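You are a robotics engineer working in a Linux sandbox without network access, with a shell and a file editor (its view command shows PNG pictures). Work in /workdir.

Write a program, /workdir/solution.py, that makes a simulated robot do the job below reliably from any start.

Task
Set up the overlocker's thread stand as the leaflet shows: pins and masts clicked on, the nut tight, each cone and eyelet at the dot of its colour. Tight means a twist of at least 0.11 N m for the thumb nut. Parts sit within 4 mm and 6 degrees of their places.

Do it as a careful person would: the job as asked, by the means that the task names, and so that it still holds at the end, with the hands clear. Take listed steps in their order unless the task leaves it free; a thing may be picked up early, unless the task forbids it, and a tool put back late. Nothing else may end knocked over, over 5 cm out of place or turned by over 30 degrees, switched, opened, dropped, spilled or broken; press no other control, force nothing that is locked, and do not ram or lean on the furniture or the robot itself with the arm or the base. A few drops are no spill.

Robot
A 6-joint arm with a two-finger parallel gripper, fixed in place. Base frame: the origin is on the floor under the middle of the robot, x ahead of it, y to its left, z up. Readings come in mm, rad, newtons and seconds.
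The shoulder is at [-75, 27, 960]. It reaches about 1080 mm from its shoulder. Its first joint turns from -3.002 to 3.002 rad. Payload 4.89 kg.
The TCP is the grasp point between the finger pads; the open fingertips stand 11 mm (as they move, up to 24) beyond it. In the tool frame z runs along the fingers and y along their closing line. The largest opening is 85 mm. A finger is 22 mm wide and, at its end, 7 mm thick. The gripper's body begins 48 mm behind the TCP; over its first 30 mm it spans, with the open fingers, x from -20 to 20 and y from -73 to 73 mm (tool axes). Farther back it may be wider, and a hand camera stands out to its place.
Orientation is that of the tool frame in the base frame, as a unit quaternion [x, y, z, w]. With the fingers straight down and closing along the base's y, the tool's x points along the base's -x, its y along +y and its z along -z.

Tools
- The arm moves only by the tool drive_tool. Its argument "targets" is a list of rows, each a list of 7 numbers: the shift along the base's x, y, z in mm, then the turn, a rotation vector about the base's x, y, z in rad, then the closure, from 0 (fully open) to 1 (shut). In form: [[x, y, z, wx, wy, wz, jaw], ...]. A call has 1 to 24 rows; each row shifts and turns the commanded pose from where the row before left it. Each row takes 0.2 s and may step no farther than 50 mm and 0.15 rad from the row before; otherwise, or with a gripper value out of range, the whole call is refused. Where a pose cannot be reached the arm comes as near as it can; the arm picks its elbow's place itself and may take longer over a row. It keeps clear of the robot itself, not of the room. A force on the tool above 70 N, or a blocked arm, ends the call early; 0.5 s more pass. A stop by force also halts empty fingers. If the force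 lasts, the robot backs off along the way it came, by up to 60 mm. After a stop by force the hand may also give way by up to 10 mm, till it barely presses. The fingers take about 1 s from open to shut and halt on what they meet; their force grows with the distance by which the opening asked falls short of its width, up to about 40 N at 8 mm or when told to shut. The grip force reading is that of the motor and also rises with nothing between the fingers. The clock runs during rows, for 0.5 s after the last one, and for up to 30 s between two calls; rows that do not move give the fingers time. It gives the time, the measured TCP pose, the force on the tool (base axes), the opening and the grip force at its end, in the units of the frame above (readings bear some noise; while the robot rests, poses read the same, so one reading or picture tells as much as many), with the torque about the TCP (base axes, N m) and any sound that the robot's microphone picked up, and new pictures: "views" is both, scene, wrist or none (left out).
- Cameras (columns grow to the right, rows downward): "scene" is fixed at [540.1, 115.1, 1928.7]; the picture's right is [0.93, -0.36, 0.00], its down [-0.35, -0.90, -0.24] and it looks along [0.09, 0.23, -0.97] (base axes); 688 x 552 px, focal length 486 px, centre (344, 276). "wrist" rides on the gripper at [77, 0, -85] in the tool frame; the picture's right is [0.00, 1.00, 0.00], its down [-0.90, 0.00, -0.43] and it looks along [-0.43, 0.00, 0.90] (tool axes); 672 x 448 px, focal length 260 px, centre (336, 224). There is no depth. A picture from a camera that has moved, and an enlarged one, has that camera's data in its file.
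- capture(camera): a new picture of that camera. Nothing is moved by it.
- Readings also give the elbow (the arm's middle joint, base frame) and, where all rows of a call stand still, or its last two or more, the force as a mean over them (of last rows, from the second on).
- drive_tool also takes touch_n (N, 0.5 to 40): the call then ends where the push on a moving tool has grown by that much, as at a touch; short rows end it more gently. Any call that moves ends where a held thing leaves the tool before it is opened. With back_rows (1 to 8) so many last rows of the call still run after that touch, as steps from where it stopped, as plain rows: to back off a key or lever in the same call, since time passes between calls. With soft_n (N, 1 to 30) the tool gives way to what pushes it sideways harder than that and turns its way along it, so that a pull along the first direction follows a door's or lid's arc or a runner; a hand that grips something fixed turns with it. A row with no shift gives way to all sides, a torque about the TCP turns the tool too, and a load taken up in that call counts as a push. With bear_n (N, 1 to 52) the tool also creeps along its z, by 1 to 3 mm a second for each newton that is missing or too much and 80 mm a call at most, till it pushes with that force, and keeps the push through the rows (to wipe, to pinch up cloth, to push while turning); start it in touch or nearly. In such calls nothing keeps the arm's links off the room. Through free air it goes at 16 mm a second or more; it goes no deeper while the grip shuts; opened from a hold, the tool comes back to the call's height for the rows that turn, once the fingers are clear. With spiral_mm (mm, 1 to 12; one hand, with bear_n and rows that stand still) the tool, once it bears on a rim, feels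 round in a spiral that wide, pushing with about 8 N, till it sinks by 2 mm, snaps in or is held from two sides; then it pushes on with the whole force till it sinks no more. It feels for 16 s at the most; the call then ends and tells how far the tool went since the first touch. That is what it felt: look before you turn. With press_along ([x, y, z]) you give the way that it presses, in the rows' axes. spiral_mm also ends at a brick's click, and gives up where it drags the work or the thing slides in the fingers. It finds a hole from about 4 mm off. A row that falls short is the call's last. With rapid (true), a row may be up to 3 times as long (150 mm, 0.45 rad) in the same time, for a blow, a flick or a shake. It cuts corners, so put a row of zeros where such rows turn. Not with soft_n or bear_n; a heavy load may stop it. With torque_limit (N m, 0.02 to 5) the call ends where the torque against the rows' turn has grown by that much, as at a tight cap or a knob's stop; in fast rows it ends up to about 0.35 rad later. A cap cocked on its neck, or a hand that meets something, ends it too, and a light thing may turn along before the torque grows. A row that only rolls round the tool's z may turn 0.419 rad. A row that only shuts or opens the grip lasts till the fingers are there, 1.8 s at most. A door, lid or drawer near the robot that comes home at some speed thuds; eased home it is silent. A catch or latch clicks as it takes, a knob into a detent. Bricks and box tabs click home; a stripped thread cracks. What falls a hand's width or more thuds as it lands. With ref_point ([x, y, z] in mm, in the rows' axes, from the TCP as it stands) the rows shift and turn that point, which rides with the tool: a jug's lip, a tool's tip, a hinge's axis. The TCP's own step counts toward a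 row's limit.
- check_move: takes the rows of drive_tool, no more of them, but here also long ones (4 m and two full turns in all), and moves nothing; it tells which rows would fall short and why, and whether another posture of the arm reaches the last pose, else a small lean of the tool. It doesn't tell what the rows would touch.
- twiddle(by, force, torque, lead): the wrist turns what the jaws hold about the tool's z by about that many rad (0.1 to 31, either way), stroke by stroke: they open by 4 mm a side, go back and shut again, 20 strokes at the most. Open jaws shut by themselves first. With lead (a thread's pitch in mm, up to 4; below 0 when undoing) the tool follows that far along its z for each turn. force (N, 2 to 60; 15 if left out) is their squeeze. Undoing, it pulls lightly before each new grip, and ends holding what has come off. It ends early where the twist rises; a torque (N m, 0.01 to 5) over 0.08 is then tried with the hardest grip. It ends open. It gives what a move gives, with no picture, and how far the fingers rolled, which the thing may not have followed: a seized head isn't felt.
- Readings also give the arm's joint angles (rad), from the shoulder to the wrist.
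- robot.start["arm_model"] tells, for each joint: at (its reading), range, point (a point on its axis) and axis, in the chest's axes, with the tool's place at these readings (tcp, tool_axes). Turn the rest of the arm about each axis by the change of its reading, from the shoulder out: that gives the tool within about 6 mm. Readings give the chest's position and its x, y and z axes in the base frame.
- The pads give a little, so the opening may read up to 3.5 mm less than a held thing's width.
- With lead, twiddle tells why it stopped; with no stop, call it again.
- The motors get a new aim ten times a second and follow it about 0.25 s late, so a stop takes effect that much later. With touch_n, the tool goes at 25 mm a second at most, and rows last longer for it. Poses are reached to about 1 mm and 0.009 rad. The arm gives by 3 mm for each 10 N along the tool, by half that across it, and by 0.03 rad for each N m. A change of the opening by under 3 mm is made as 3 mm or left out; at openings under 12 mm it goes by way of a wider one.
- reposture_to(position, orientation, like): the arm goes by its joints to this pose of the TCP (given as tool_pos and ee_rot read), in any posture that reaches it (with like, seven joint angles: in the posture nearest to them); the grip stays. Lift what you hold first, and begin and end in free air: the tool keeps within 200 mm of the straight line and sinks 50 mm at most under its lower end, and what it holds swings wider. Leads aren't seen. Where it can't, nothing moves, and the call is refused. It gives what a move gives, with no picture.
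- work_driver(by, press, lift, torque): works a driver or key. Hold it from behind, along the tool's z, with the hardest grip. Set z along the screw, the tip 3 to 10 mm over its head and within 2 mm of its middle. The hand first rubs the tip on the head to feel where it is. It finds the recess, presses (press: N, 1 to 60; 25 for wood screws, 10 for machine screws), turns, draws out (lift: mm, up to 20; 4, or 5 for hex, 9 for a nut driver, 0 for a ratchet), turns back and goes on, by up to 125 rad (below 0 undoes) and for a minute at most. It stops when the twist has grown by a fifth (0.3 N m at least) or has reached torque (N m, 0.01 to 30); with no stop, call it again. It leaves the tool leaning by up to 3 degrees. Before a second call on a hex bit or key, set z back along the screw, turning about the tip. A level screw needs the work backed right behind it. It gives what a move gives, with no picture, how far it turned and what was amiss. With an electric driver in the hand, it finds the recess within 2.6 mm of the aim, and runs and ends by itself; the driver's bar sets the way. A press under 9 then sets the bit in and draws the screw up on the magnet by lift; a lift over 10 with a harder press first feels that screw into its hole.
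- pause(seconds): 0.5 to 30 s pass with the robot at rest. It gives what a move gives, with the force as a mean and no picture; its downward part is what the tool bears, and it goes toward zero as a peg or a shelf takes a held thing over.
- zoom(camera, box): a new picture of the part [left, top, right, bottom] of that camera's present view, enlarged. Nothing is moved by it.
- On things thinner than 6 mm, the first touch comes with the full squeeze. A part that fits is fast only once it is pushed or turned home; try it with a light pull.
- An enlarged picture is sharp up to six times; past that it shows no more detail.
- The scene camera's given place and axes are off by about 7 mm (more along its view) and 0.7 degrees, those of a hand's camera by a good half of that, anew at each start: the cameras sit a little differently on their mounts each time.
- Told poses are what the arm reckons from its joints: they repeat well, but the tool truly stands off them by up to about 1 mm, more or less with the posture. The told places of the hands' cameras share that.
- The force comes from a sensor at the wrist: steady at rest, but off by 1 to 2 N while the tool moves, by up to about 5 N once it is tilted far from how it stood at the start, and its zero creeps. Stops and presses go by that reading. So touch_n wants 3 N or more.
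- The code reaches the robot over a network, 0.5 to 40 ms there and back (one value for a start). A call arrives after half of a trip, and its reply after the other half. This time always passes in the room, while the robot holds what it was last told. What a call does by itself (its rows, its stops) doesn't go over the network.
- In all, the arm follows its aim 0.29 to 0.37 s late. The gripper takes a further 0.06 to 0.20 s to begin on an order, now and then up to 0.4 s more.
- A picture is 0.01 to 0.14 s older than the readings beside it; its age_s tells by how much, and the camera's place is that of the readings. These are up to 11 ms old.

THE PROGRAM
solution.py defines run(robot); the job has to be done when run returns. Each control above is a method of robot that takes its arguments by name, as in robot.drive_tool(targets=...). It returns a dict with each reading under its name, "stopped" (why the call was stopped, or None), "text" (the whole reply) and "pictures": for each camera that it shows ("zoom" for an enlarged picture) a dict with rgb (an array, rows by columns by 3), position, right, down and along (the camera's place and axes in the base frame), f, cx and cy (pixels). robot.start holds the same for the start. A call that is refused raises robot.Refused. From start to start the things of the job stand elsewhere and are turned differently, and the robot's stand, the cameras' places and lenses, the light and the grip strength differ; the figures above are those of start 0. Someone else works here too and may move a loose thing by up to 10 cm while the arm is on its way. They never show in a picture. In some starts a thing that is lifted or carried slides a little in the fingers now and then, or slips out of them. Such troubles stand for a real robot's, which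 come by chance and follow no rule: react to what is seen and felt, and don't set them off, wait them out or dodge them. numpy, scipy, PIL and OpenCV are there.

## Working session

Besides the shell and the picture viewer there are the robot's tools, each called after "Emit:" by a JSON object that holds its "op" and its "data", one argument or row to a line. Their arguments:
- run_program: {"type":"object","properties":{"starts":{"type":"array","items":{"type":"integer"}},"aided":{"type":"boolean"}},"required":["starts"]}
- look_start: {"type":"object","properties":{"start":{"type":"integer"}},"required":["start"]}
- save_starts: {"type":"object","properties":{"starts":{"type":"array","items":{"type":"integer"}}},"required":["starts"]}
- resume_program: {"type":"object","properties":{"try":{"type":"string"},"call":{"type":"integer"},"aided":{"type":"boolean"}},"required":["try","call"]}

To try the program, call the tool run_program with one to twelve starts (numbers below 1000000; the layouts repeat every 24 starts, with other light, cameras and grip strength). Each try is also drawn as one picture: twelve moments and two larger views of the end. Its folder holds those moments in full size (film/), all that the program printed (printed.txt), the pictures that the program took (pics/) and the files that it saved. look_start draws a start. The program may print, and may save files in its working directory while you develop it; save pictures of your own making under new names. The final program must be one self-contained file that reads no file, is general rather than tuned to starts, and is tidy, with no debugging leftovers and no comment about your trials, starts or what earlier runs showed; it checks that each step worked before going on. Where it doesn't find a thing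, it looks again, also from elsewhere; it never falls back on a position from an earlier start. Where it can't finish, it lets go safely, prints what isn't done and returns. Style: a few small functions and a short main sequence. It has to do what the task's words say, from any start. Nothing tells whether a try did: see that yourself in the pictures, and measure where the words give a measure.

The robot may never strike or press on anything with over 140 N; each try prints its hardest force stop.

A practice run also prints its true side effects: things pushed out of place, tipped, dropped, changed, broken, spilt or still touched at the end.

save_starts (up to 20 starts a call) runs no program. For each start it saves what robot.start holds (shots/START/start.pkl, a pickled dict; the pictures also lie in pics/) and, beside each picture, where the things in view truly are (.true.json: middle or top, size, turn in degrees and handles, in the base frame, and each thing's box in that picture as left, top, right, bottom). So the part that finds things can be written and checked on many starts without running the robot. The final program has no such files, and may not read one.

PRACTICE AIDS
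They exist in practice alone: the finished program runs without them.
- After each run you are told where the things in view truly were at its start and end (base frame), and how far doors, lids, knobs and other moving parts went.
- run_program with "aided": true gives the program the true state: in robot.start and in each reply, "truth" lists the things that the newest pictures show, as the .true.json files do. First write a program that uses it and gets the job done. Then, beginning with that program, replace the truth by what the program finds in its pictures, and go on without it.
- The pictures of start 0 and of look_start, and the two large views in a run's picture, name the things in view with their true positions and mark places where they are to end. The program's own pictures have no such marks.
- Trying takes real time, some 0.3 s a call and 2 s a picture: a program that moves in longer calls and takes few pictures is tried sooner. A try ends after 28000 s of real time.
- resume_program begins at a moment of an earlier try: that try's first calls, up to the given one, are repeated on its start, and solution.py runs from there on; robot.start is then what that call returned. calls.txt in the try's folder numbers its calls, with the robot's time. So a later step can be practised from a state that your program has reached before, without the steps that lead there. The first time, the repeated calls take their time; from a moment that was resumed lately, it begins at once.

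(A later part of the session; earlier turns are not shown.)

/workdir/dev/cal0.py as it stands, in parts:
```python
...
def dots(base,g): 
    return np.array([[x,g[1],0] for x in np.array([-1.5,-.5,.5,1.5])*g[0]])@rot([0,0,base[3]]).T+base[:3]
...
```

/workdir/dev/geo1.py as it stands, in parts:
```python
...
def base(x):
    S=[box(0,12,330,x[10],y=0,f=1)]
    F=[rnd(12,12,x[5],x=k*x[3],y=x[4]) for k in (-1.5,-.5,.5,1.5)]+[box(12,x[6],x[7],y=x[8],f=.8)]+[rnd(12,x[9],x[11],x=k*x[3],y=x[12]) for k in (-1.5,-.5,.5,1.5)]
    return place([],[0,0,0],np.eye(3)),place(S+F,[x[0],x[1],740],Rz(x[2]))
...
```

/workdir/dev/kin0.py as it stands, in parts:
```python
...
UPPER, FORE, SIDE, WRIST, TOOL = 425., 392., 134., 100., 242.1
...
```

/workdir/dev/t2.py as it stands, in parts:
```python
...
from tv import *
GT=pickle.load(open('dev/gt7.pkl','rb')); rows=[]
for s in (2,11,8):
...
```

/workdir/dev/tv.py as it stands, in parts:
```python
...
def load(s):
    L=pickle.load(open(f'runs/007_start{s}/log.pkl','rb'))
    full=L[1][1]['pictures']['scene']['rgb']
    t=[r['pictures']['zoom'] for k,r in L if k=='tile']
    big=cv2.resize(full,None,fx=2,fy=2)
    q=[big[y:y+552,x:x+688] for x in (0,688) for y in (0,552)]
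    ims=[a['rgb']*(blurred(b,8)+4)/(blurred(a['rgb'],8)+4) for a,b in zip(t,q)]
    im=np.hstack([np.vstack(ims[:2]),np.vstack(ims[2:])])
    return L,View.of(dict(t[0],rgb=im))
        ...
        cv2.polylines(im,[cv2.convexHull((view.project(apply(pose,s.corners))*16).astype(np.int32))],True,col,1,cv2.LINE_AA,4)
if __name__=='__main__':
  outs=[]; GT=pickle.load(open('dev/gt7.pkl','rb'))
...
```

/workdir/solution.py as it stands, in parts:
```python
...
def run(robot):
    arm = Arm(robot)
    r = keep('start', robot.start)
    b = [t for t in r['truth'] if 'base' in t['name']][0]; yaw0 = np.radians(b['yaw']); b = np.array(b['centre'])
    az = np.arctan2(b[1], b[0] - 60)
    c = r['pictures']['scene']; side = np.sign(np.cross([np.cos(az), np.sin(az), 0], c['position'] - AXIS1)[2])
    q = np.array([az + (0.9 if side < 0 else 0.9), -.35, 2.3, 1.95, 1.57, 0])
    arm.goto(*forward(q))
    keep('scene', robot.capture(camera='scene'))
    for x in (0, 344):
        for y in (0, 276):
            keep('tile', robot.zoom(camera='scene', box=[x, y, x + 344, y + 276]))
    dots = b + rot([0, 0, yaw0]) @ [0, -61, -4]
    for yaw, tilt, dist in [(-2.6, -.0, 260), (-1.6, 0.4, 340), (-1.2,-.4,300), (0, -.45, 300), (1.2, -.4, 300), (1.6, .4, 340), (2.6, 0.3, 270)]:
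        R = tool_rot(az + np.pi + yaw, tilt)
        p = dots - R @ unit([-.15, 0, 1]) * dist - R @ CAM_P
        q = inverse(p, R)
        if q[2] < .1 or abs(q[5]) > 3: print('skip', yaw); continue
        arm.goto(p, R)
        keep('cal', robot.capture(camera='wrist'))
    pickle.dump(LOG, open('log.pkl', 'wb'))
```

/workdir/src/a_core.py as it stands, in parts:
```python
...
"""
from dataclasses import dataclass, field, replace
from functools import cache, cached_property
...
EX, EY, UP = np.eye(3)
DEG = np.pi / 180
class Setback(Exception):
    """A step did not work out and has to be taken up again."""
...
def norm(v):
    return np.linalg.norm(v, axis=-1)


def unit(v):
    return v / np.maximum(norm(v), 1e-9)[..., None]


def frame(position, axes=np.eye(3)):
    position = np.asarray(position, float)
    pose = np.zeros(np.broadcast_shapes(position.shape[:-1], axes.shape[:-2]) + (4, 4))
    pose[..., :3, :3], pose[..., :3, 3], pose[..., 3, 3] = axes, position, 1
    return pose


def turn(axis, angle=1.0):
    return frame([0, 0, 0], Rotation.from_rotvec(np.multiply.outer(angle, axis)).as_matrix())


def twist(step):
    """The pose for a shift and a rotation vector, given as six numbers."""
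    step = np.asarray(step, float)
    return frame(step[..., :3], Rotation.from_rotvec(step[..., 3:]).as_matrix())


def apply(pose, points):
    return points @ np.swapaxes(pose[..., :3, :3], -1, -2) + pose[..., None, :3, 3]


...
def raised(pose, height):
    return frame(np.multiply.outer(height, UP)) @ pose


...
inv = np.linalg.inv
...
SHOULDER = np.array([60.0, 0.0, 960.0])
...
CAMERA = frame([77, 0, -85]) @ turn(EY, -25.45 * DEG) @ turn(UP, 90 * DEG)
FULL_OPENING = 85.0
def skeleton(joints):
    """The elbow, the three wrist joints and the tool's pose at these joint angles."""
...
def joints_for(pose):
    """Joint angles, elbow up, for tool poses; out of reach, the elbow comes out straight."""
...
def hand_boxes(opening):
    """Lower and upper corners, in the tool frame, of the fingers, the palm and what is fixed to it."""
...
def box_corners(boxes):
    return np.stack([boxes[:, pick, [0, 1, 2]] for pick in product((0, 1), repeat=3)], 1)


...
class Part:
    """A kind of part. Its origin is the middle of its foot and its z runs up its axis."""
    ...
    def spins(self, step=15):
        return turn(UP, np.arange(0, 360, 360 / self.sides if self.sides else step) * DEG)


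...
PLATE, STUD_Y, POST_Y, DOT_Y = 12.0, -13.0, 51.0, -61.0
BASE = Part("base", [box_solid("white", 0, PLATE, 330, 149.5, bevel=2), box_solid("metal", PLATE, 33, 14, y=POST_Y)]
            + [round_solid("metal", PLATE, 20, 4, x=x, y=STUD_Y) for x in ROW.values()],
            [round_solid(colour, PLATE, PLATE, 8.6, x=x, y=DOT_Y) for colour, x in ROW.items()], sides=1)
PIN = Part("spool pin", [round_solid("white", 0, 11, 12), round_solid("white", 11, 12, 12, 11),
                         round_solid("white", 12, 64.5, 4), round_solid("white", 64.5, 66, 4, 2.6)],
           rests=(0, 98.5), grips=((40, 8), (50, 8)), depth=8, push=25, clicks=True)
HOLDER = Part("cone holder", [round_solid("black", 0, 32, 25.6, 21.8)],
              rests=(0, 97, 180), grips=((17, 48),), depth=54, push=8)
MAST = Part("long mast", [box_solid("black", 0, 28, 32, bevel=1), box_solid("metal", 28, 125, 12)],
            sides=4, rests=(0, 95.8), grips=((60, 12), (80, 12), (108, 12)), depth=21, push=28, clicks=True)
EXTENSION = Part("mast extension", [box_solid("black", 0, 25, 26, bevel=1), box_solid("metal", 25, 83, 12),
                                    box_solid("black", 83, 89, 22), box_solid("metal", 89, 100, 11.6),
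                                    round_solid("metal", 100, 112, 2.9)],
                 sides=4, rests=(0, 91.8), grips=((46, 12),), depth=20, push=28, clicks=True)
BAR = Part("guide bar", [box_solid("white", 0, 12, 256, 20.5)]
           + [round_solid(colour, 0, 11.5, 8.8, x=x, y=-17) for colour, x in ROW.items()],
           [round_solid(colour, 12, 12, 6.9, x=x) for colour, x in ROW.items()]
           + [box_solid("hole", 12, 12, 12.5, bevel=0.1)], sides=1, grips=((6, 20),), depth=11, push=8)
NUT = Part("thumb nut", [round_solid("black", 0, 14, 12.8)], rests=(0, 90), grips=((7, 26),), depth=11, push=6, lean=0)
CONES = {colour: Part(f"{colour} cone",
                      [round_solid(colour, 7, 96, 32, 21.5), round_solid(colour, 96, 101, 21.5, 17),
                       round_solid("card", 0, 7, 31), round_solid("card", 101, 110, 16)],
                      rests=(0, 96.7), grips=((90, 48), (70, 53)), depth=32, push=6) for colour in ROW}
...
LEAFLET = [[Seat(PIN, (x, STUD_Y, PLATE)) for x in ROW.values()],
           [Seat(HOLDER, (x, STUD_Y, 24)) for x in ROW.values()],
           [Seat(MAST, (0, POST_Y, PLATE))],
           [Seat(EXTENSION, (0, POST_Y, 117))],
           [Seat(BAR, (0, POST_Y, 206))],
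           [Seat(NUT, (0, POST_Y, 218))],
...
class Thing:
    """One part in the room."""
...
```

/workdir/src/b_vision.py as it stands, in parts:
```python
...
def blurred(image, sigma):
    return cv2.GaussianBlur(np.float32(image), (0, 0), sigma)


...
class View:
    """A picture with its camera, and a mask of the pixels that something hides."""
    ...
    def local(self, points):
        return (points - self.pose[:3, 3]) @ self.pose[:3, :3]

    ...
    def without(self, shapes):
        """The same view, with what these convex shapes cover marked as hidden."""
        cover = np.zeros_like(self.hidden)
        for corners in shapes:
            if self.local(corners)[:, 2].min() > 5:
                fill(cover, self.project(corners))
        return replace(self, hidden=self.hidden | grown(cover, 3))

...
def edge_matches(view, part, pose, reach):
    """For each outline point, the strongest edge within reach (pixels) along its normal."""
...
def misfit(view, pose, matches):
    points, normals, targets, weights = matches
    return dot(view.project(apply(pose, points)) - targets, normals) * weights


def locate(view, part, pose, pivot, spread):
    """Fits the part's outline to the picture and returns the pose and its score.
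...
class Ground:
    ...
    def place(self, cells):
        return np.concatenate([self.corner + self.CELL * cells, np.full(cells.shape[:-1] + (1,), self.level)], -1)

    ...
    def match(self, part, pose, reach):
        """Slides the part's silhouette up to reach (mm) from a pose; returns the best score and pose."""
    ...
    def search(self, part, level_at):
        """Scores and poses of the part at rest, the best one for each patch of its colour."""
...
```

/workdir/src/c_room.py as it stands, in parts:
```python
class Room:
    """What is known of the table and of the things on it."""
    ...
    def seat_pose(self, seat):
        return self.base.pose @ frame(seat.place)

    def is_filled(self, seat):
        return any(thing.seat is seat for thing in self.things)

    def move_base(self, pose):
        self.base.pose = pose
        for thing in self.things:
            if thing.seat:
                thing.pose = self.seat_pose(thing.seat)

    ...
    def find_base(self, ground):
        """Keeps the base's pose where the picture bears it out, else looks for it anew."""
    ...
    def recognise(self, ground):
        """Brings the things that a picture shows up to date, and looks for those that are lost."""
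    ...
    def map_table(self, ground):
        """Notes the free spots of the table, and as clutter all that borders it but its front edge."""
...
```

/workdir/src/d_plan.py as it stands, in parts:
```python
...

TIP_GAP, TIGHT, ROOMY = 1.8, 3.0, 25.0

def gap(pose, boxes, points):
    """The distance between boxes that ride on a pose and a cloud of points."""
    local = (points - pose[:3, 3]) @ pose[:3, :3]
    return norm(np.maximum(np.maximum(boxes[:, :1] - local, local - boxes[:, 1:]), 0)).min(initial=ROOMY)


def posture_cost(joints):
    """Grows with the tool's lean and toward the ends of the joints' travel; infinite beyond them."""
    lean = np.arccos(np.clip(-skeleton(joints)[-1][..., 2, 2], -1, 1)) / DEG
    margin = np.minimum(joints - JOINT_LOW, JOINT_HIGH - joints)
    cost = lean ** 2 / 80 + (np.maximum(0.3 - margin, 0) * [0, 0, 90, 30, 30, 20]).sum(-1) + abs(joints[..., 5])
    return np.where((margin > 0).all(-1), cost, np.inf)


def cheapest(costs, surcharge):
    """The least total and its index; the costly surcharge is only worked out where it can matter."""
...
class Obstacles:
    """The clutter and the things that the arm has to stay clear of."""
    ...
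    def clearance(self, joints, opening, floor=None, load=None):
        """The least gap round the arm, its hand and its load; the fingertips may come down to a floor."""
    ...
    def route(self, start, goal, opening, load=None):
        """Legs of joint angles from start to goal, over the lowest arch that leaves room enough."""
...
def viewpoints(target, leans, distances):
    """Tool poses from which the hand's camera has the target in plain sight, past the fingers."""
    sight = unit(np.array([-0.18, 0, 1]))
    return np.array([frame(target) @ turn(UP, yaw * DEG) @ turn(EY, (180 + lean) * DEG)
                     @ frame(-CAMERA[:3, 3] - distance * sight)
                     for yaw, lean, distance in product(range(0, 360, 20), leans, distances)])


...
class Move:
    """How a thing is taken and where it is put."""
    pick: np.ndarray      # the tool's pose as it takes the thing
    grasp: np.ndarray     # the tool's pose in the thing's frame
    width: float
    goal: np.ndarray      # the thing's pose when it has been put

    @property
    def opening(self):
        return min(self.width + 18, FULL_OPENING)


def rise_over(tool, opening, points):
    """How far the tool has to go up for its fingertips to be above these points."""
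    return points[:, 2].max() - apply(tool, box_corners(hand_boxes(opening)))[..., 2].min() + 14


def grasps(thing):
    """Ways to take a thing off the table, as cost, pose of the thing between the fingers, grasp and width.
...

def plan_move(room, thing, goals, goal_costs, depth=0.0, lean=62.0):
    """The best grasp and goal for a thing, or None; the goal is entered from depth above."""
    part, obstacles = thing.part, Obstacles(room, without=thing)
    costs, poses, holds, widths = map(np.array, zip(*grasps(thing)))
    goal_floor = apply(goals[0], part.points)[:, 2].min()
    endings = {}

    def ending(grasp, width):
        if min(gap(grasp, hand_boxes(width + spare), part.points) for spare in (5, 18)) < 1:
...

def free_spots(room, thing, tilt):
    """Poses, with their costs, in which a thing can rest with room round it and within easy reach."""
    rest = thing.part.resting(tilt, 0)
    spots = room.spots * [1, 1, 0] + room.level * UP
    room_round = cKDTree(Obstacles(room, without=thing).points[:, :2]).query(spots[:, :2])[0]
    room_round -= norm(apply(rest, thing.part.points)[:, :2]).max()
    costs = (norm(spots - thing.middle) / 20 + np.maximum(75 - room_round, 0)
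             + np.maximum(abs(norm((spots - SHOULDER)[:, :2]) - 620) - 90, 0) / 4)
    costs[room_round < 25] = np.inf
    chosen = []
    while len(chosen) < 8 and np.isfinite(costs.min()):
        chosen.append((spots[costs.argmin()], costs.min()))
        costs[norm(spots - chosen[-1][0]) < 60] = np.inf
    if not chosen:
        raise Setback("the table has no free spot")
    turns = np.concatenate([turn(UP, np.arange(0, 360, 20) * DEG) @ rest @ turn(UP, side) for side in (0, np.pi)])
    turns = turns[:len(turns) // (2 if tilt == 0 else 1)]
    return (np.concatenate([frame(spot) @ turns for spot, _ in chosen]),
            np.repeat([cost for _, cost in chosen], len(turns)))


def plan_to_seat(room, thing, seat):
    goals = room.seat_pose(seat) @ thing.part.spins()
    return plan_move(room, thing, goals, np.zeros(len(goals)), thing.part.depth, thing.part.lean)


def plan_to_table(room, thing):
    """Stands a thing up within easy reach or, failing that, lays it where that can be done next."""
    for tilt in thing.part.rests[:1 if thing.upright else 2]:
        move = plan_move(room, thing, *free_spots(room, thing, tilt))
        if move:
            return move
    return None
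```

```bash
cd /workdir && python3 - <<'EOF'
s=open('src/d_plan.py').read()
i=s.index("def plan_move("); j=s.index("def free_spots(")
s=s[:i]+'''def best_goal(obstacles, part, grasp, width, goals):
    """The cost and the pose of the goal to which a part, so grasped, is best brought."""
    tools = goals.poses @ grasp
    costs = goals.costs + posture_cost(joints_for(tools))
    costs[(tools[:, 2, 2] > -np.cos((goals.lean + 1) * DEG)) | (abs(tools[:, 2, 1]) > 0.12)] = np.inf

    def crowding(k):
        points = apply(goals.poses[k], part.points)
        rise = max(rise_over(tools[k], width, points), goals.depth + HOVER)
        return obstacles.crowding(tools[k], (width, width + RELEASE), rise, points[:, 2].min())

    cost, k = cheapest(costs, crowding)
    return cost, None if k is None else goals.poses[k]


def plan_move(room, thing, goals):
    """The best way to take a thing to one of the goals, or None."""
    part, obstacles = thing.part, Obstacles(room, without=thing)
    costs, poses, holds, widths = map(np.array, zip(*grasps(thing)))
    endings = {}

    def ending(k):
        key = holds[k].round(1).tobytes()
        if key not in endings:
            fits = all(gap(holds[k], hand_boxes(widths[k] + spare), part.points) > 1 for spare in (5, STRADDLE))
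            endings[key] = best_goal(obstacles, part, holds[k], widths[k], goals) if fits else (np.inf, None)
        return endings[key]

    def surcharge(k):
        tool, opening = poses[k] @ holds[k], widths[k] + STRADDLE
        if np.isinf(ending(k)[0]) or gap(tool, hand_boxes(opening), thing.points) < 1:
            return np.inf
        rise, floor = rise_over(tool, opening, thing.points), thing.points[:, 2].min()
        return ending(k)[0] + obstacles.crowding(tool, (widths[k], opening), rise, floor)

    total, k = cheapest(costs + posture_cost(joints_for(poses @ holds)), surcharge)
    if k is not None: print(f"   plan {part.name} cost {total:.0f} end {ending(k)[0]:.0f} own {costs[k]} lean {np.degrees(np.arccos(-(poses[k] @ holds[k])[2, 2])):.0f}->{np.degrees(np.arccos(-(ending(k)[1] @ holds[k])[2, 2])):.0f} q {joints_for(poses[k] @ holds[k])} -> {joints_for(ending(k)[1] @ holds[k])}")  #DEV
    return None if k is None else Move(poses[k] @ holds[k], holds[k], widths[k], ending(k)[1])


'''+s[j:]
s=s.replace('''    goal: np.ndarray      # the thing's pose when it has been put

    @property
    def opening(self):
        return min(self.width + 18, FULL_OPENING)
''','''    goal: np.ndarray      # the thing's pose when it has been put


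@dataclass
class Goals:
    """Poses in which a thing may be put, each with a cost."""
    poses: np.ndarray
    costs: np.ndarray
    depth: float = 0.0
    lean: float = 62.0
''')
s=s.replace("TIP_GAP, TIGHT, ROOMY = 1.8, 3.0, 25.0","""TIP_GAP, TIGHT, ROOMY = 1.8, 3.0, 25.0   # gaps: of fingertips over the table, the least elsewhere, on the way
STRADDLE, RELEASE = 18.0, 12.0           # how much wider than a thing the fingers are before and after holding it
HOVER = 16.0                             # how far over its seat a part is looked at""")
s=s.replace('''    return (np.concatenate([frame(spot) @ turns for spot, _ in chosen]),
            np.repeat([cost for _, cost in chosen], len(turns)))''','''    return Goals(np.concatenate([frame(spot) @ turns for spot, _ in chosen]),
                 np.repeat([cost for _, cost in chosen], len(turns)))''')
s=s.replace('''    goals = room.seat_pose(seat) @ thing.part.spins()
    return plan_move(room, thing, goals, np.zeros(len(goals)), thing.part.depth, thing.part.lean)''','''    poses = room.seat_pose(seat) @ thing.part.spins()
    return plan_move(room, thing, Goals(poses, np.zeros(len(poses)), thing.part.depth, thing.part.lean))''')
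s=s.replace("plan_move(room, thing, *free_spots(room, thing, tilt))","plan_move(room, thing, free_spots(room, thing, tilt))")
s=s.replace('''    """Poses, with their costs, in which a thing can rest''','''    """Goals at which a thing can rest''')
open('src/d_plan.py','w').write(s)
EOF
cat > src/e_arm.py <<'EOF'
# ---------------------------------------------------------------- the arm

STILL = [np.zeros(6)]


class Arm:
    """The robot's controls, in terms of poses."""

    def __init__(self, robot):
        self.robot, self.reading = robot, robot.start
        self.opening = FULL_OPENING   # as asked for
        self.mount = np.eye(4)        # from the hand camera's told pose to its true one
        self.sounds = ""

    @property
    def pose(self):
        return frame(self.reading["tool_pos"], Rotation.from_quat(self.reading["ee_rot"]).as_matrix())

    @property
    def joints(self):
        return np.delete(self.reading["joint angles"], 2)

    @property
    def width(self):
        return max(self.reading["gripper_width"], 0)

    def call(self, control, **arguments):
        self.reading = getattr(self.robot, control)(**arguments)
        self.sounds += str(self.reading.get("heard", ""))
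        return self.reading["stopped"]

    def drive(self, rows, **options):
        """Runs rows of shifts and turns; returns why they were stopped, if they were."""
        targets = [[*map(float, row), 1 - self.opening / FULL_OPENING] for row in rows]
        for first in range(0, len(targets), 24):
            stopped = self.call("drive_tool", targets=targets[first:first + 24], **options)
            if stopped:
                return stopped
        return None

    def move(self, *poses, **options):
        """Goes through poses in straight lines; returns why it was stopped, if it was."""
        rows = []
        for step in (between(a, b) for a, b in pairwise([self.pose, *poses])):
            count = int(max(norm(step[:3]) / 49, norm(step[3:]) / 0.148)) + 1
            rows += [step / count] * count
        return self.drive(rows + STILL * ("touch_n" not in options), **options)

    def follow(self, legs):
        """Goes along legs of joint angles, with a halt after each so as not to cut the corner."""
        poses = [self.pose]
        for leg in legs:
            path = skeleton(leg)[-1]
            for pose, after in pairwise(path):
                step = between(poses[-1], after)
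                if norm(step[:3]) > 49 or norm(step[3:]) > 0.148:
                    poses.append(pose)
            poses += [path[-1]] * 2
        if self.move(*poses[1:]):
            raise Setback(f"the arm was {self.reading['stopped']}")
        if abs(self.joints - legs[-1][-1]).max() > 0.25:
            raise Setback("the arm did not get where it was sent")

    def settle(self, goal):
        """Moves to a pose and takes out what it can of the error that remains."""
        for _ in range(3):
            if self.move(goal):
                raise Setback(f"the arm was {self.reading['stopped']}")
            if norm(between(self.pose, goal) * [1, 1, 0.3, 70, 70, 70]) < 0.7:
                return

    def grip(self, opening):
        self.opening = float(np.clip(opening, 0, FULL_OPENING))
        self.drive(STILL * 3)

    def hand_view(self):
        """A picture from the hand, and the tool's pose as it was taken."""
        view = View.of(self.robot.capture(camera="wrist")["pictures"]["wrist"])
        tool = view.pose @ inv(CAMERA)
        view.pose = view.pose @ self.mount
        return view.without(apply(tool, box_corners(hand_boxes(self.width)))), tool

    def scene_view(self, fix, sharp):
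        """A picture from the fixed camera; a sharp one is pieced together from four enlargements."""
        view = View.of(self.robot.capture(camera="scene")["pictures"]["scene"])
        if sharp:
            height, width = view.hidden.shape
            rgb = np.float32(cv2.resize(view.rgb, None, fx=2, fy=2))
            for x, y in product((0, width // 2), (0, height // 2)):
                tile = self.robot.zoom(camera="scene", box=[x, y, x + width // 2, y + height // 2])
                tile = cv2.resize(tile["pictures"]["zoom"]["rgb"], (width, height))
                window = rgb[2 * y:2 * y + height, 2 * x:2 * x + width]
                window[:] = tile * (blurred(window, 8) + 4) / (blurred(tile, 8) + 4)
            view = View(rgb, np.zeros(rgb.shape[:2], np.uint8), view.pose, 2 * view.f, 2 * view.centre + 0.5)
        view.pose = fix @ view.pose
        *limbs, tool = skeleton(self.joints)
        ends = [SHOULDER, *limbs, tool[:3, 3]]
        cube = box_corners(np.array([[[-55] * 3, [55] * 3]]))[0]
        return view.without([np.r_[a + cube, b + cube] for a, b in pairwise(ends)])


EOF
cat > src/f_job.py <<'EOF'
# ---------------------------------------------------------------- the job

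DOTS = Part("dots", [], BASE.marks)


def fit_camera(views, base):
    """The hand camera's error on its mount and the base's pose, from views of the base's dots."""
    def unpack(values):
        return twist(values[:6]), frame(values[6:9]) @ base @ turn(UP, values[9])

    def residuals(values):
        mount, pose = unpack(values)
        misfits = [misfit(replace(view, pose=view.pose @ mount), pose, m) for view, m in zip(views, matches)]
        return np.concatenate(misfits + [values[:6] / [4, 4, 4, 0.008, 0.008, 0.008] / 2])

    values = np.zeros(10)
    poses = [locate(view, BASE, base, base, [12, 12, 10, 0, 0, 0.03])[0] for view in views]
    matches = [edge_matches(view, DOTS, pose, 3) for view, pose in zip(views, poses)]
    for _ in range(3):
        values = least_squares(residuals, values, loss="cauchy", f_scale=0.6, x_scale="jac").x
        mount, pose = unpack(values)
        matches = [edge_matches(replace(view, pose=view.pose @ mount), DOTS, pose, 2.5) for view in views]
    errors = [np.median(abs(misfit(replace(view, pose=view.pose @ mount), pose, m)))
              for view, m in zip(views, matches) if len(m[0]) > 50]
    print("   camera", values[:3], values[3:6] / DEG, "base", pose[:3, 3], np.array(errors))  #DEV
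    if len(errors) < 4 or max(errors) > 0.7:
        raise Setback("the views of the base do not agree")
    return mount, pose


class Job:
    """The steps of the work, each with the check that it worked."""

    def __init__(self, robot):
        self.arm = Arm(robot)
        self.room = Room(View.of(robot.start["pictures"]["scene"]))
        self.held = None        # the thing in the hand
        self.hold = None        # its pose in the tool frame
        self.held_width = 0.0

    # ------------------------------------------------------------ getting about

    def travel_to_joints(self, joints):
        load = self.held and (self.held.part, self.hold)
        opening = self.arm.width if self.held else self.arm.opening
        self.arm.follow(Obstacles(self.room, self.held).route(self.arm.joints, joints, opening, load))

    def travel(self, tool):
        joints = joints_for(tool)
        if np.isinf(posture_cost(joints)):
            raise Setback("a place is out of reach")
        self.travel_to_joints(joints)

    def park(self, side=1):
        """Folds the arm away, to one side of the table."""
        x, y, _ = self.room.centre - SHOULDER
        self.travel_to_joints(np.array([np.arctan2(y, x) + 1.1 * side - 0.2, -0.35, 2.3, 1.95, np.pi / 2, 0]))

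    def look_at(self, target):
        """Takes the hand's camera to a view of a point and returns that view."""
        poses = viewpoints(target, (0, 20, -20, 40, -40), (210, 260, 330))
        joints, obstacles = joints_for(poses), Obstacles(self.room)
        costs = posture_cost(joints) + abs(joints - self.arm.joints) @ [0, 0, 0, 3, 3, 3]
        costs += norm((poses @ CAMERA)[:, :3, 3] - target) / 6
        _, k = cheapest(costs, lambda k: 0 if obstacles.clearance(joints[k], FULL_OPENING) > ROOMY - 1 else np.inf)
        if k is None:
            raise Setback("a place cannot be looked at")
        self.travel_to_joints(joints[k])
        return self.arm.hand_view()[0]

    # ------------------------------------------------------------ finding things

    def get_bearings(self):
        """Finds the base, and on it sets both cameras right and measures the table's height."""
        room = self.room
        self.park()
        room.base.pose, room.scene_fix = None, np.eye(4)
        ground = room.ground(self.arm.scene_view(room.scene_fix, sharp=False))
        room.find_base(ground)
        room.map_table(ground)
        rough = room.base.pose
        views = [self.calibration_view(joints) for joints in self.calibration_postures()]
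        score, pose = max(room.ground(views[0]).search(BASE, lambda point: room.level), key=lambda t: t[0],
                          default=(0, rough))
        self.arm.mount, room.base.pose = fit_camera(views, pose)
        room.scene_fix, room.level = room.base.pose @ inv(rough), room.base.pose[2, 3]
        self.park()
        ground = room.ground(self.arm.scene_view(room.scene_fix, sharp=True))
        if ground.match(BASE, room.base.pose, 4)[0] < RECOGNISED:
            raise Setback("the base has moved")
        room.recognise(ground)
        room.map_table(ground)

    def calibration_postures(self):
        """Postures, well above all loose things, that show the base's dots from as many sides as can be."""
        room = self.room
        poses = viewpoints(apply(room.base.pose, np.array([0, DOT_Y / 2, PLATE]))[0], (0, 22, -22), (280, 330))
        joints, obstacles = joints_for(poses), Obstacles(room)
        fit = [k for k in np.flatnonzero(posture_cost(joints) < 25)
               if poses[k, 2, 3] > room.level + 185 and obstacles.clearance(joints[k], FULL_OPENING) > ROOMY - 1]
        if len(fit) < 6:
            raise Setback("the base cannot be looked at")
        chosen = [min(fit, key=lambda k: posture_cost(joints[k]))]
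        while len(chosen) < 6:
            chosen.append(max(fit, key=lambda k: norm((joints[chosen] - joints[k]) * [0, 1, 1, 3, 3, 1]).min()))
        return joints[chosen[:1] + sorted(chosen[1:], key=lambda k: joints[k, 5])]

    def calibration_view(self, joints):
        obstacles = Obstacles(self.room)
        obstacles.level += 120
        self.arm.mount = np.eye(4)
        self.arm.follow(obstacles.route(self.arm.joints, joints, FULL_OPENING))
        return self.arm.hand_view()[0]

    def survey(self):
        """Looks over the whole table with the fixed camera."""
        self.park()
        self.room.recognise(self.room.ground(self.arm.scene_view(self.room.scene_fix, sharp=True)))

    def search_for(self, parts):
        """Looks, from the fixed camera and then from the hand, until a loose one of the parts is found."""
        room = self.room
        self.survey()
        lookouts = [spot for spot in room.spots if norm((spot - SHOULDER)[:2]) < 980]
        while lookouts and not any(thing.part in parts and not thing.seat for thing in room.known):
            spot = min(lookouts, key=lambda spot: norm(spot - room.base.middle))
            lookouts = [other for other in lookouts if norm(other - spot) > 220]
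            with suppress(Setback):
                room.recognise(room.ground(self.look_at(spot)))

    def measure(self, view, thing, spread):
        """Fits a thing's outline to a view, without what stands in front of it; returns pose and score."""
        depth = view.local(thing.middle)[2] + 10
        others = [other for other in self.room.known if other not in (thing, self.room.base)
                  and (thing.part is BASE or view.local(other.middle)[2] < depth)]
        view = view.without([shape for other in others for shape in other.shapes])
        return locate(view, thing.part, thing.pose, frame(thing.middle), spread)

    def examine(self, thing):
        """Measures a loose thing from near by, and its neighbours with it."""
        for _ in range(3):
            expected = thing.middle
            view = self.look_at(expected)
            self.room.recognise(self.room.ground(view))
            if thing.pose is None:
                raise Setback(f"the {thing.part.name} is not where it was")
            if norm(thing.middle - expected) < 40:
                turns = thing.part.sides or not thing.upright
                thing.pose, score = self.measure(view, thing, [4, 4, 0, 0, 0, 0.1 * bool(turns)])
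                print(f"   examine {thing.part.name} {score:.2f} {thing.middle} moved {thing.middle - expected} {TRUTH(thing)}")  #DEV
                if score > 0.4:
                    return
        raise Setback(f"the {thing.part.name} cannot be made out")

    def measure_base(self, view):
        pose, score = self.measure(view, self.room.base, [5, 5, 0, 0, 0, 0.03])
        print(f"   base {score:.2f} {between(self.room.base.pose, pose)[[0, 1, 5]] * [1, 1, 1 / DEG]}")  #DEV
        if score < 0.55:
            raise Setback("the base is not where it was")
        self.room.move_base(pose)

    def measure_hold(self):
        """Sees how the thing in the hand sits now; returns the view."""
        view, tool = self.arm.hand_view()
        thing = self.held
        pose, score = locate(view, thing.part, tool @ self.hold, tool, [8, 0, 12, 0, 0.3, 0])
        print(f"   hold {score:.2f} {between(self.hold, inv(tool) @ pose) * [1, 1, 1, 1 / DEG, 1 / DEG, 1 / DEG]}")  #DEV
        if score < 0.35:
            raise Setback(f"the {thing.part.name} does not sit in the hand as it should")
        if norm(apply(pose, thing.part.points) - apply(tool @ self.hold, thing.part.points)).max() < 3:
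            pose = locate(view, thing.part, tool @ self.hold, tool, [1.5, 1, 1, 0.01, 0.02, 0])[0]
            print(f"        fine {between(self.hold, inv(tool) @ pose) * [1, 1, 1, 1 / DEG, 1 / DEG, 1 / DEG]}")  #DEV
        thing.pose, self.hold = pose, inv(tool) @ pose
        return view

    # ------------------------------------------------------------ handling things

    def take(self, thing, move):
        """Grips a thing and lifts it off the table."""
        arm = self.arm
        arm.grip(move.width + STRADDLE)
        self.travel(raised(move.pick, rise_over(move.pick, arm.opening, thing.points)))
        if arm.move(move.pick, touch_n=6) and arm.pose[2, 3] > move.pick[2, 3] + 2.5:
            raise Setback(f"the fingers met something on the way to the {thing.part.name}")
        arm.grip(0)
        slip = between(move.pick, arm.pose)
        print(f"   grip {arm.width} slip {slip[:3]} {slip[3:] / DEG} force {arm.reading['ft_force']}")  #DEV
        if abs(arm.width - move.width) > 4.5:
            raise Setback(f"the fingers did not get the {thing.part.name}")
        slip = np.r_[slip[:3] @ move.pick[:3, :3], slip[3:] @ move.pick[:3, :3]] * [1, 0, 1, 0, 1, 0]
        self.held, self.hold, self.held_width = thing, inv(move.grasp @ twist(slip)), arm.width
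        if arm.move(raised(arm.pose, 30)) or not self.still_holds():
            raise Setback(f"the {thing.part.name} slipped")

    def still_holds(self):
        return self.held is not None and self.arm.width > self.held_width - 4

    def let_go(self):
        """Opens the fingers and lifts them clear of the thing."""
        arm, thing = self.arm, self.held
        thing.pose, self.held = arm.pose @ self.hold, None
        arm.grip(arm.width + RELEASE)
        arm.move(raised(arm.pose, rise_over(arm.pose, arm.opening, thing.points)), touch_n=8)
        arm.grip(FULL_OPENING) if Obstacles(self.room).clearance(arm.joints, FULL_OPENING) > 8 else None

    def set_down(self, goal):
        """Puts the thing in the hand on the table."""
        arm, thing = self.arm, self.held
        self.travel(raised(goal, 25) @ inv(self.hold))
        self.measure_hold()
        tool = goal @ inv(self.hold)
        arm.settle(raised(tool, 12))
        if not arm.move(raised(tool, -12), touch_n=3) or not self.still_holds():
            raise Setback(f"the {thing.part.name} did not come down on the table")
        print(f"   down {between(tool, arm.pose)[:3]}")  #DEV
        self.let_go()
        thing.pose = frame((thing.pose - goal)[:3, 3] * [1, 1, 0]) @ goal

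    def put_on(self, seat, goal):
        """Brings the part in the hand home on its seat."""
        arm, room, part = self.arm, self.room, seat.part
        spin = inv(room.seat_pose(seat)) @ goal
        self.travel(raised(goal, part.depth + HOVER) @ inv(self.hold))
        for _ in range(3):
            self.measure_base(self.measure_hold())
            home = room.seat_pose(seat) @ spin @ inv(self.hold)
            if np.isinf(posture_cost(joints_for(home))):
                break
            arm.move(raised(home, part.depth + HOVER))
            arm.settle(raised(home, part.depth + 4))
            if self.tighten(home) if part is NUT else self.push_home(part, home):
                thing = self.held
                self.let_go()
                thing.seat, thing.pose = seat, room.seat_pose(seat)
                return self.check_seated(thing)
            if not self.still_holds():
                break
            arm.move(raised(home, part.depth + HOVER))
        raise Setback(f"the {part.name} did not go home")

    def push_home(self, part, home):
        """Lowers the part, feels for the hole if it lands on the rim, and pushes; tells if it is home."""
        arm = self.arm
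        arm.sounds = ""
        arm.move(raised(home, -4), touch_n=4)
        print(f"   touch {between(home, arm.pose)[:3]} {arm.reading['ft_force']} {arm.reading['ft_torque']}")  #DEV
        if part.clicks or arm.pose[2, 3] > home[2, 3] + 2:
            stopped = arm.drive(STILL * 5, bear_n=part.push, spiral_mm=4, press_along=[0, 0, -1])
            print(f"   spiral {between(home, arm.pose)[:3]} {arm.reading['ft_force']} {arm.sounds} {stopped} {arm.reading.get('the tool went since the first touch')}")  #DEV
        return self.still_holds() and abs(arm.pose[2, 3] - home[2, 3]) < 3 and (not part.clicks or bool(arm.sounds))

    def tighten(self, home):
        arm = self.arm
        arm.move(raised(home, -4), touch_n=3)
        print(f"   touch {between(home, arm.pose)[:3]} {arm.reading['ft_force']} {arm.reading['ft_torque']}")  #DEV
        for _ in range(5):
            stopped = arm.call("twiddle", by=31, force=20, torque=0.16, lead=1)
            print(arm.reading["text"], between(home, arm.pose)[:3])  #DEV
            if stopped:
                return True
        return False

    def check_seated(self, thing):
        view = self.look_at(thing.middle)
        self.measure_base(view)
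        pose, score = self.measure(view, thing, [5, 5, 0, 0, 0, 0])
        print(f"   seated {thing.part.name} {score:.2f} {between(thing.pose, pose)[:3]} {TRUTH(thing)}")  #DEV

    # ------------------------------------------------------------ the leaflet's steps

    def advance(self, seats):
        """Takes one part a move further: on to its seat or, if it lies badly for that, to a better place."""
        room = self.room
        pairs = [(seat, thing) for seat in seats for thing in room.known if thing.part is seat.part and not thing.seat]
        if not pairs:
            return self.search_for([seat.part for seat in seats])
        outward = (room.base.pose[:3, 3] - SHOULDER) @ room.base.pose[:3, :3]
        seat, thing = min(pairs, key=lambda pair: (pair[1].setbacks, -pair[0].place[0] * outward[0],
                                                   not pair[1].upright, norm(pair[1].middle - SHOULDER)))
        thing.setbacks += 1
        self.examine(thing)
        final = thing.upright and plan_to_seat(room, thing, seat)
        move = final or plan_to_table(room, thing)
        if not move:
            raise Setback(f"there is no way to take the {thing.part.name}")
        self.take(thing, move)
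        if final:
            self.put_on(seat, move.goal)
        else:
            self.set_down(move.goal)
        thing.setbacks -= 1

    def recover(self):
        """Gets the hand empty and clear, and looks at the table afresh."""
        arm, room, thing = self.arm, self.room, self.held
        if self.still_holds():
            arm.move(raised(arm.pose, 40), touch_n=10)
            thing.pose = arm.pose @ self.hold
            for tilt in thing.part.rests:
                goals = free_spots(room, thing, tilt)
                _, goal = best_goal(Obstacles(room, thing), thing.part, inv(self.hold), arm.width, goals)
                if goal is not None and self.held:
                    self.set_down(goal)
        elif thing:
            thing.pose, self.held = None, None
        arm.grip(max(arm.width + RELEASE, arm.opening))
        arm.move(raised(arm.pose, 60), touch_n=10)
        self.survey()

    def complete(self, step):
        for _ in range(3 * len(step) + 6):
            seats = [seat for seat in step if not self.room.is_filled(seat)]
            if not seats:
                return True
            try:
                CHECKPOINT(self)  #DEV
                self.advance(seats)
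            except Setback as setback:
                print(f"Trying again: {setback}.")
                self.recover()
        return False


def run(robot):
    job = Job(robot)
    RESTORE(job) or job.get_bearings()
    for step in LEAFLET:
        if not job.complete(step):
            break
    job.park()
EOF
sed -i 's/^from dataclasses/from contextlib import suppress\nfrom dataclasses/' src/a_core.py
sed -i 's/^    seat: "Seat" = None .*/    seat: Seat = None         # where it has been put on\n    setbacks: int = 0/' src/a_core.py
cat > dev/hooks.py <<'EOF'


# ---- development hooks
import pickle, base64, time, traceback, zlib
np.set_printoptions(precision=2, suppress=True, linewidth=220)
_D = dict(calls=0, truth=[], t0=time.time(), n=0)
_PARTS = {p.name: p for p in [BASE, PIN, HOLDER, MAST, EXTENSION, BAR, NUT, *CONES.values()]}
_SEATS = [s for step in LEAFLET for s in step]
def TRUTH(thing):
    if not _D['truth']: return ''
    t = min(_D['truth'], key=lambda t: norm(np.array(t['centre']) - thing.middle))
    return f"| true {t['name']} {np.array(t['centre']) - thing.middle} yaw {t['yaw']} tilt {t.get('tilt')} z {t.get('foot_top_z')}"
def CHECKPOINT(job):
    r = job.room
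    st = dict(room={k: v for k, v in vars(r).items() if k not in ('things', 'base')}, base=r.base.pose, mount=job.arm.mount, opening=job.arm.opening,
              things=[(t.part.name, t.pose, _SEATS.index(t.seat) if t.seat else None) for t in r.things], reading={k: v for k, v in job.arm.reading.items() if k != 'pictures'})
    pickle.dump(st, open(f"state{_D['calls']}.pkl", 'wb'))
    print(f"@call {_D['calls']} clock {job.arm.reading['clock']} real {time.time() - _D['t0']:.0f} cpu {time.process_time():.0f}")
    if STOP_AFTER is not None:
        _D['n'] += 1
        if _D['n'] > STOP_AFTER: raise SystemExit
def RESTORE(job):
    if not STATE: return False
    st = pickle.loads(zlib.decompress(base64.b64decode(STATE))); r = job.room
    vars(r).update(st['room']); r.base.pose = st['base']; job.arm.mount = st['mount']; job.arm.opening = st['opening']; job.arm.reading = st['reading']
    for t, (n, p, s) in zip(r.things, st['things']): t.pose, t.seat = p, None if s is None else _SEATS[s]
    _D['calls'] = CALL0
    return True
class _Spy:
    def __init__(s, robot):
        s.robot, s.Refused, s.start = robot, robot.Refused, robot.start
        if STATE: s.start = dict(s.start, pictures=dict(scene=dict(rgb=np.full((40, 40, 3), 99, np.uint8), position=[0, 0, 2000], right=[1, 0, 0], down=[0, -1, 0], along=[0, 0, -1], f=1, cx=1, cy=1)))
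    def __getattr__(s, name):
        def call(**kw):
            r = getattr(s.robot, name)(**kw); _D['calls'] += 1
            if r.get('pictures') and 'truth' in r: _D['truth'] = r['truth']
            if r.get('stopped') and 'touch_n' not in kw and 'bear_n' not in kw or r.get('heard') not in (None, 'snap'): print('   !', _D['calls'], name, r['stopped'], r.get('heard'))
            return r
        return call
_run = run
def run(robot):
    try: _run(_Spy(robot))
    except SystemExit: pass
    except Exception: print(traceback.format_exc())
    print(f"end calls {_D['calls']} real {time.time() - _D['t0']:.0f} cpu {time.process_time():.0f}")
EOF
cat > build.py <<'EOF'
"""build.py final | dev [stop N] [resume TRY CALL] [extra FILE]"""
import sys, glob, base64, zlib, re
a = sys.argv[1:]
s = ''.join(open(f).read() for f in sorted(glob.glob('/workdir/src/*.py')))
if a[0] == 'final':
    s = ''.join(l for l in s.splitlines(True) if '#DEV' not in l).replace('RESTORE(job) or ', '')
else:
    stop = a[a.index('stop') + 1] if 'stop' in a else None
    state, c0 = '', 0
    if 'resume' in a:
        t, c0 = a[a.index('resume') + 1:][:2]
        state = base64.b64encode(zlib.compress(open(f'/workdir/runs/{t}/state{c0}.pkl', 'rb').read())).decode()
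    s += f'\nSTOP_AFTER = {stop}\nCALL0 = {c0}\nSTATE = "{state}"\n' + open('/workdir/dev/hooks.py').read()
    if 'extra' in a: s += open(a[a.index('extra') + 1]).read()
open('/workdir/solution.py', 'w').write(s)
compile(s, 'solution.py', 'exec'); print(len(s.splitlines()), 'lines')
EOF
python3 build.py dev stop 4
```

```text
1396 lines
```

```bash
cd /workdir && cat > dev/tp.py <<'EOF'
import pickle,time,sys,glob,os,io,contextlib
exec(''.join(open(f).read() for f in sorted(glob.glob('/workdir/src/*.py'))))
np.set_printoptions(precision=2, suppress=True, linewidth=220)
TRUTH=lambda t:''
PARTS={p.name:p for p in [BASE,PIN,HOLDER,MAST,EXTENSION,BAR,NUT,*CONES.values()]}
def room_of(s):
    f=f'dev/room{s}.pkl'
    if not os.path.exists(f):
        L=pickle.load(open(f'runs/007_start{s}/log.pkl','rb')); GT=pickle.load(open('dev/gt7.pkl','rb'))
        full=L[1][1]['pictures']['scene']; t=[r['pictures']['zoom'] for k,r in L if k=='tile']
        big=cv2.resize(full['rgb'],None,fx=2,fy=2); q=[big[y:y+552,x:x+688] for x in (0,688) for y in (0,552)]
        ims=[a['rgb']*(blurred(b,8)+4)/(blurred(a['rgb'],8)+4) for a,b in zip(t,q)]
        v=View.of(dict(t[0],rgb=np.hstack([np.vstack(ims[:2]),np.vstack(ims[2:])]))); v.pose=v.pose@twist(GT[s][0])
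        r=Room(View.of(full)); t0=time.time(); g=r.ground(v); r.find_base(g); r.recognise(g); r.map_table(g); print('survey',time.time()-t0)
        pickle.dump((dict((k,x) for k,x in vars(r).items() if k not in('things','base')),r.base.pose,[t.pose for t in r.things]),open(f,'wb'))
    d,b,ps=pickle.load(open(f,'rb')); r=Room.__new__(Room); vars(r).update(d); r.base=Thing(BASE,b)
    r.things=[Thing(seat.part,p) for seat,p in zip([x for st in LEAFLET for x in st],ps)]
    return r
class FakeArm:
    def __init__(s): s.joints=np.array([1.5,-.35,2.3,1.95,1.57,0]); s.opening=s.width=85.; s.n=0
    def follow(s,legs): s.joints=legs[-1][-1]
    def hand_view(s): return None,None
class Dry(Job):
    def __init__(s,room): s.room=room; s.arm=FakeArm(); s.held=None
    def examine(s,thing): s.arm.opening=85; s.look_at(thing.middle)
    def take(s,thing,m):
        s.arm.opening=m.width+STRADDLE; s.travel(raised(m.pick,rise_over(m.pick,s.arm.opening,thing.points)))
        s.held,s.hold,s.arm.width=thing,inv(m.grasp),m.width; s.arm.joints=joints_for(raised(m.pick,30))
    def put(s,goal,h):
        t=s.held; s.travel(raised(goal,h)@inv(s.hold)); t.pose=goal; s.held=None; tool=goal@inv(s.hold)
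        s.arm.opening=s.arm.width+RELEASE; s.arm.joints=joints_for(raised(tool,rise_over(tool,s.arm.opening,t.points))); return t
    def set_down(s,goal): s.put(goal,25)
    def put_on(s,seat,goal): t=s.put(goal,seat.part.depth+HOVER); t.seat=seat; s.look_at(t.middle)
    def recover(s): s.held=None
    def search_for(s,p): raise Setback('lost')
CHECKPOINT=lambda j:0
if __name__=='__main__':
  for s in map(int,sys.argv[1:]):
    job=Dry(room_of(s)); t0=time.time(); print('== start',s,len(job.room.clutter),len(job.room.spots))
    for step in LEAFLET:
        if not job.complete(step): print('FAILED',step[0].part.name); break
    print('time',time.time()-t0)
EOF
time python3 dev/tp.py 1 2>&1 | cut -c1-200
```

```text
   found blue cone 0.87 [378.55 739.58 795.  ] 1.0
   found green cone 0.85 [481.92 629.11 795.  ] 1.0
   found red cone 0.83 [539.34 733.91 795.  ] 1.0
   found yellow cone 0.82 [446.01 825.74 795.  ] 1.0
   found guide bar 0.74 [632.52 349.08 746.  ] 1.0
   found cone holder 0.88 [992.75 258.79 756.  ] 1.0
   found cone holder 0.87 [857.99 100.38 756.  ] 1.0
   found cone holder 0.87 [886.23 298.73 756.  ] 1.0
   found cone holder 0.86 [542.83 337.24 756.  ] 1.0
   found mast extension 0.81 [1019.03  152.46  796.  ] 1.0
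   found long mast 0.77 [1101.3   234.39  752.43] -0.1
   found thumb nut 0.89 [915.    12.74 747.  ] 1.0
   found spool pin 0.79 [331.75 521.64 748.62] -0.1
   found spool pin 0.79 [451.16 520.99 748.62] -0.1
   found spool pin 0.76 [255.16 703.25 748.62] -0.1
   found spool pin 0.75 [391.06 575.66 748.62] -0.1
survey 18.777457237243652
== start 1 2292 1084
   plan spool pin cost 92 end 69 own 0 lean 39->60 q [1.09 0.79 1.51 1.86 2.1  2.32] -> [0.35 0.99 1.18 1.46 0.72 0.71]
   plan spool pin cost 0 end 0 own 0 lean 0->0 q [0.64 0.77 1.45 2.22 1.57 0.03] -> [ 0.62  1.16  0.63  1.79  1.57 -0.09]
   plan spool pin cost 225 end 48 own 120 lean 39->60 q [0.97 0.81 1.58 2.28 2.24 1.74] -> [ 0.67  1.21  0.67  0.84  1.59 -0.01]
   plan spool pin cost 0 end 0 own 0 lean 0->0 q [ 0.66  0.56  1.85  2.4   1.57 -0.04] -> [0.53 1.09 0.78 1.87 1.57 0.08]
   plan spool pin cost 130 end 22 own 60 lean 58->40 q [0.49 0.82 1.7  2.08 0.61 1.05] -> [0.88 0.69 2.17 3.55 1.69 0.14]
   plan spool pin cost 0 end 0 own 0 lean 0->0 q [ 0.83  0.61  1.74  2.35  1.57 -0.13] -> [ 0.44  1.04  0.88  1.92  1.57 -0.01]
   plan spool pin cost 64 end 33 own 0 lean 49->50 q [ 1.37  0.94  1.59  2.89  2.36 -2.06] -> [1.12 0.84 2.02 3.73 1.63 0.05]
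   plan spool pin cost 0 end 0 own 0 lean 0->0 q [1.1  0.74 1.51 2.25 1.57 0.05] -> [ 0.35  1.02  0.92  1.94  1.57 -0.1 ]
   plan cone holder cost 0 end 0 own 0 lean 0->0 q [0.38 0.58 1.9  2.48 1.57 0.12] -> [ 0.62  1.18  0.64  1.81  1.57 -0.35]
   plan cone holder cost 1 end 1 own 0 lean 0->0 q [-0.04  0.98  1.11  2.09  1.57 -0.04] -> [ 0.53  1.1   0.79  1.89  1.57 -0.7 ]
   plan cone holder cost 1 end 1 own 0 lean 0->0 q [ 0.19  1.18  0.69  1.87  1.57 -0.07] -> [0.44 1.05 0.88 1.94 1.57 0.78]
   plan cone holder cost 9 end 4 own 0 lean 15->15 q [ 0.12  1.35  0.43  2.04  1.53 -0.13] -> [ 0.29  0.95  1.16  2.26  1.36 -0.93]
Trying again: there is no way to take the long mast.
Trying again: there is no way to take the long mast.
Trying again: there is no way to take the long mast.
Trying again: there is no way to take the long mast.
Trying again: there is no way to take the long mast.
Trying again: there is no way to take the long mast.
Trying again: there is no way to take the long mast.
Trying again: there is no way to take the long mast.
Trying again: there is no way to take the long mast.
FAILED long mast
time 7.6044135093688965
real	0m27.163s
user	0m26.821s
sys	0m0.446s
```

```bash
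cd /workdir && cat > dev/t3.py <<'EOF'
import sys; sys.path.insert(0,'dev')
from tp import *
r=room_of(1)
for t in r.things:
    if t.part in (PIN,HOLDER): t.pose=None
m=[t for t in r.things if t.part is MAST][0]; print(m.pose)
costs,poses,holds,widths=map(np.array,zip(*grasps(m)))
q=joints_for(poses@holds); pc=posture_cost(q); ok=np.isfinite(pc); print(len(q),ok.sum())
ob=Obstacles(r,m)
for k in np.flatnonzero(ok):
    tool=poses[k]@holds[k]
    print(costs[k],round(np.degrees(np.arccos(-tool[2,2]))),q[k],round(gap(tool,hand_boxes(30),m.points),1),[round(gap(holds[k],hand_boxes(12+sp),MAST.points),1) for sp in (5,18)],round(ob.clearance(q[k],12,740),1),round(ob.clearance(q[k],30,740),1))
# stretch needed
def over(T):
    z=T[...,:3,2]; w=T[...,:3,3]-HAND*z-SHOULDER
    sw=np.arctan2(w[...,1],w[...,0])-np.arcsin(SIDESTEP/norm(w[...,:2])); out=np.stack([np.cos(sw),np.sin(sw),0*sw],-1); left=np.cross(UP,out); l=unit(np.cross(z,left))
    return np.hypot(dot(w-WRIST*l,out),(w-WRIST*l)[...,2])-817
o=over(poses@holds); T=poses@holds
for k in np.argsort(o)[:40:2]: print(round(o[k]),costs[k],round(np.degrees(np.arccos(-T[k,2,2]))),q[k])
EOF
python3 dev/t3.py | cut -c1-150
```

```text
[[  -0.07    0.72    0.69 1058.11]
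 [   0.07    0.69   -0.72  279.12]
 [  -0.99    0.     -0.1   758.75]
 [   0.      0.      0.      1.  ]]
750 0
12 120 54 [ 0.18  1.73  0.    2.62  1.94 -2.86]
13 120 59 [ 0.19  1.76  0.    2.74  1.97 -2.89]
14 120 49 [0.18 1.7  0.   2.51 1.91 0.31]
18 120 44 [0.17 1.67 0.   2.39 1.88 0.33]
20 126 54 [ 0.17  1.73  0.    2.63  1.93 -2.87]
21 126 59 [0.17 1.76 0.   2.74 1.95 0.24]
22 126 49 [ 0.16  1.7   0.    2.51  1.9  -2.84]
25 120 39 [ 0.16  1.65  0.    2.28  1.84 -2.79]
27 126 44 [0.15 1.67 0.   2.4  1.87 0.32]
32 132 54 [0.14 1.73 0.   2.63 1.91 0.26]
33 132 59 [0.15 1.76 0.   2.75 1.93 0.23]
34 126 39 [ 0.14  1.65  0.    2.29  1.83 -2.81]
35 120 34 [ 0.15  1.62  0.    2.18  1.81 -2.78]
35 132 49 [ 0.13  1.7   0.    2.51  1.88 -2.86]
40 60 49 [ 0.22  1.69  0.    2.38  2.12 -2.58]
40 60 54 [ 0.23  1.72  0.    2.5   2.17 -2.62]
40 132 44 [0.13 1.67 0.   2.4  1.85 0.3 ]
42 60 44 [0.21 1.66 0.   2.28 2.07 0.59]
43 60 59 [ 0.24  1.74  0.    2.62  2.22 -2.67]
44 126 34 [0.14 1.62 0.   2.18 1.8  0.35]
```

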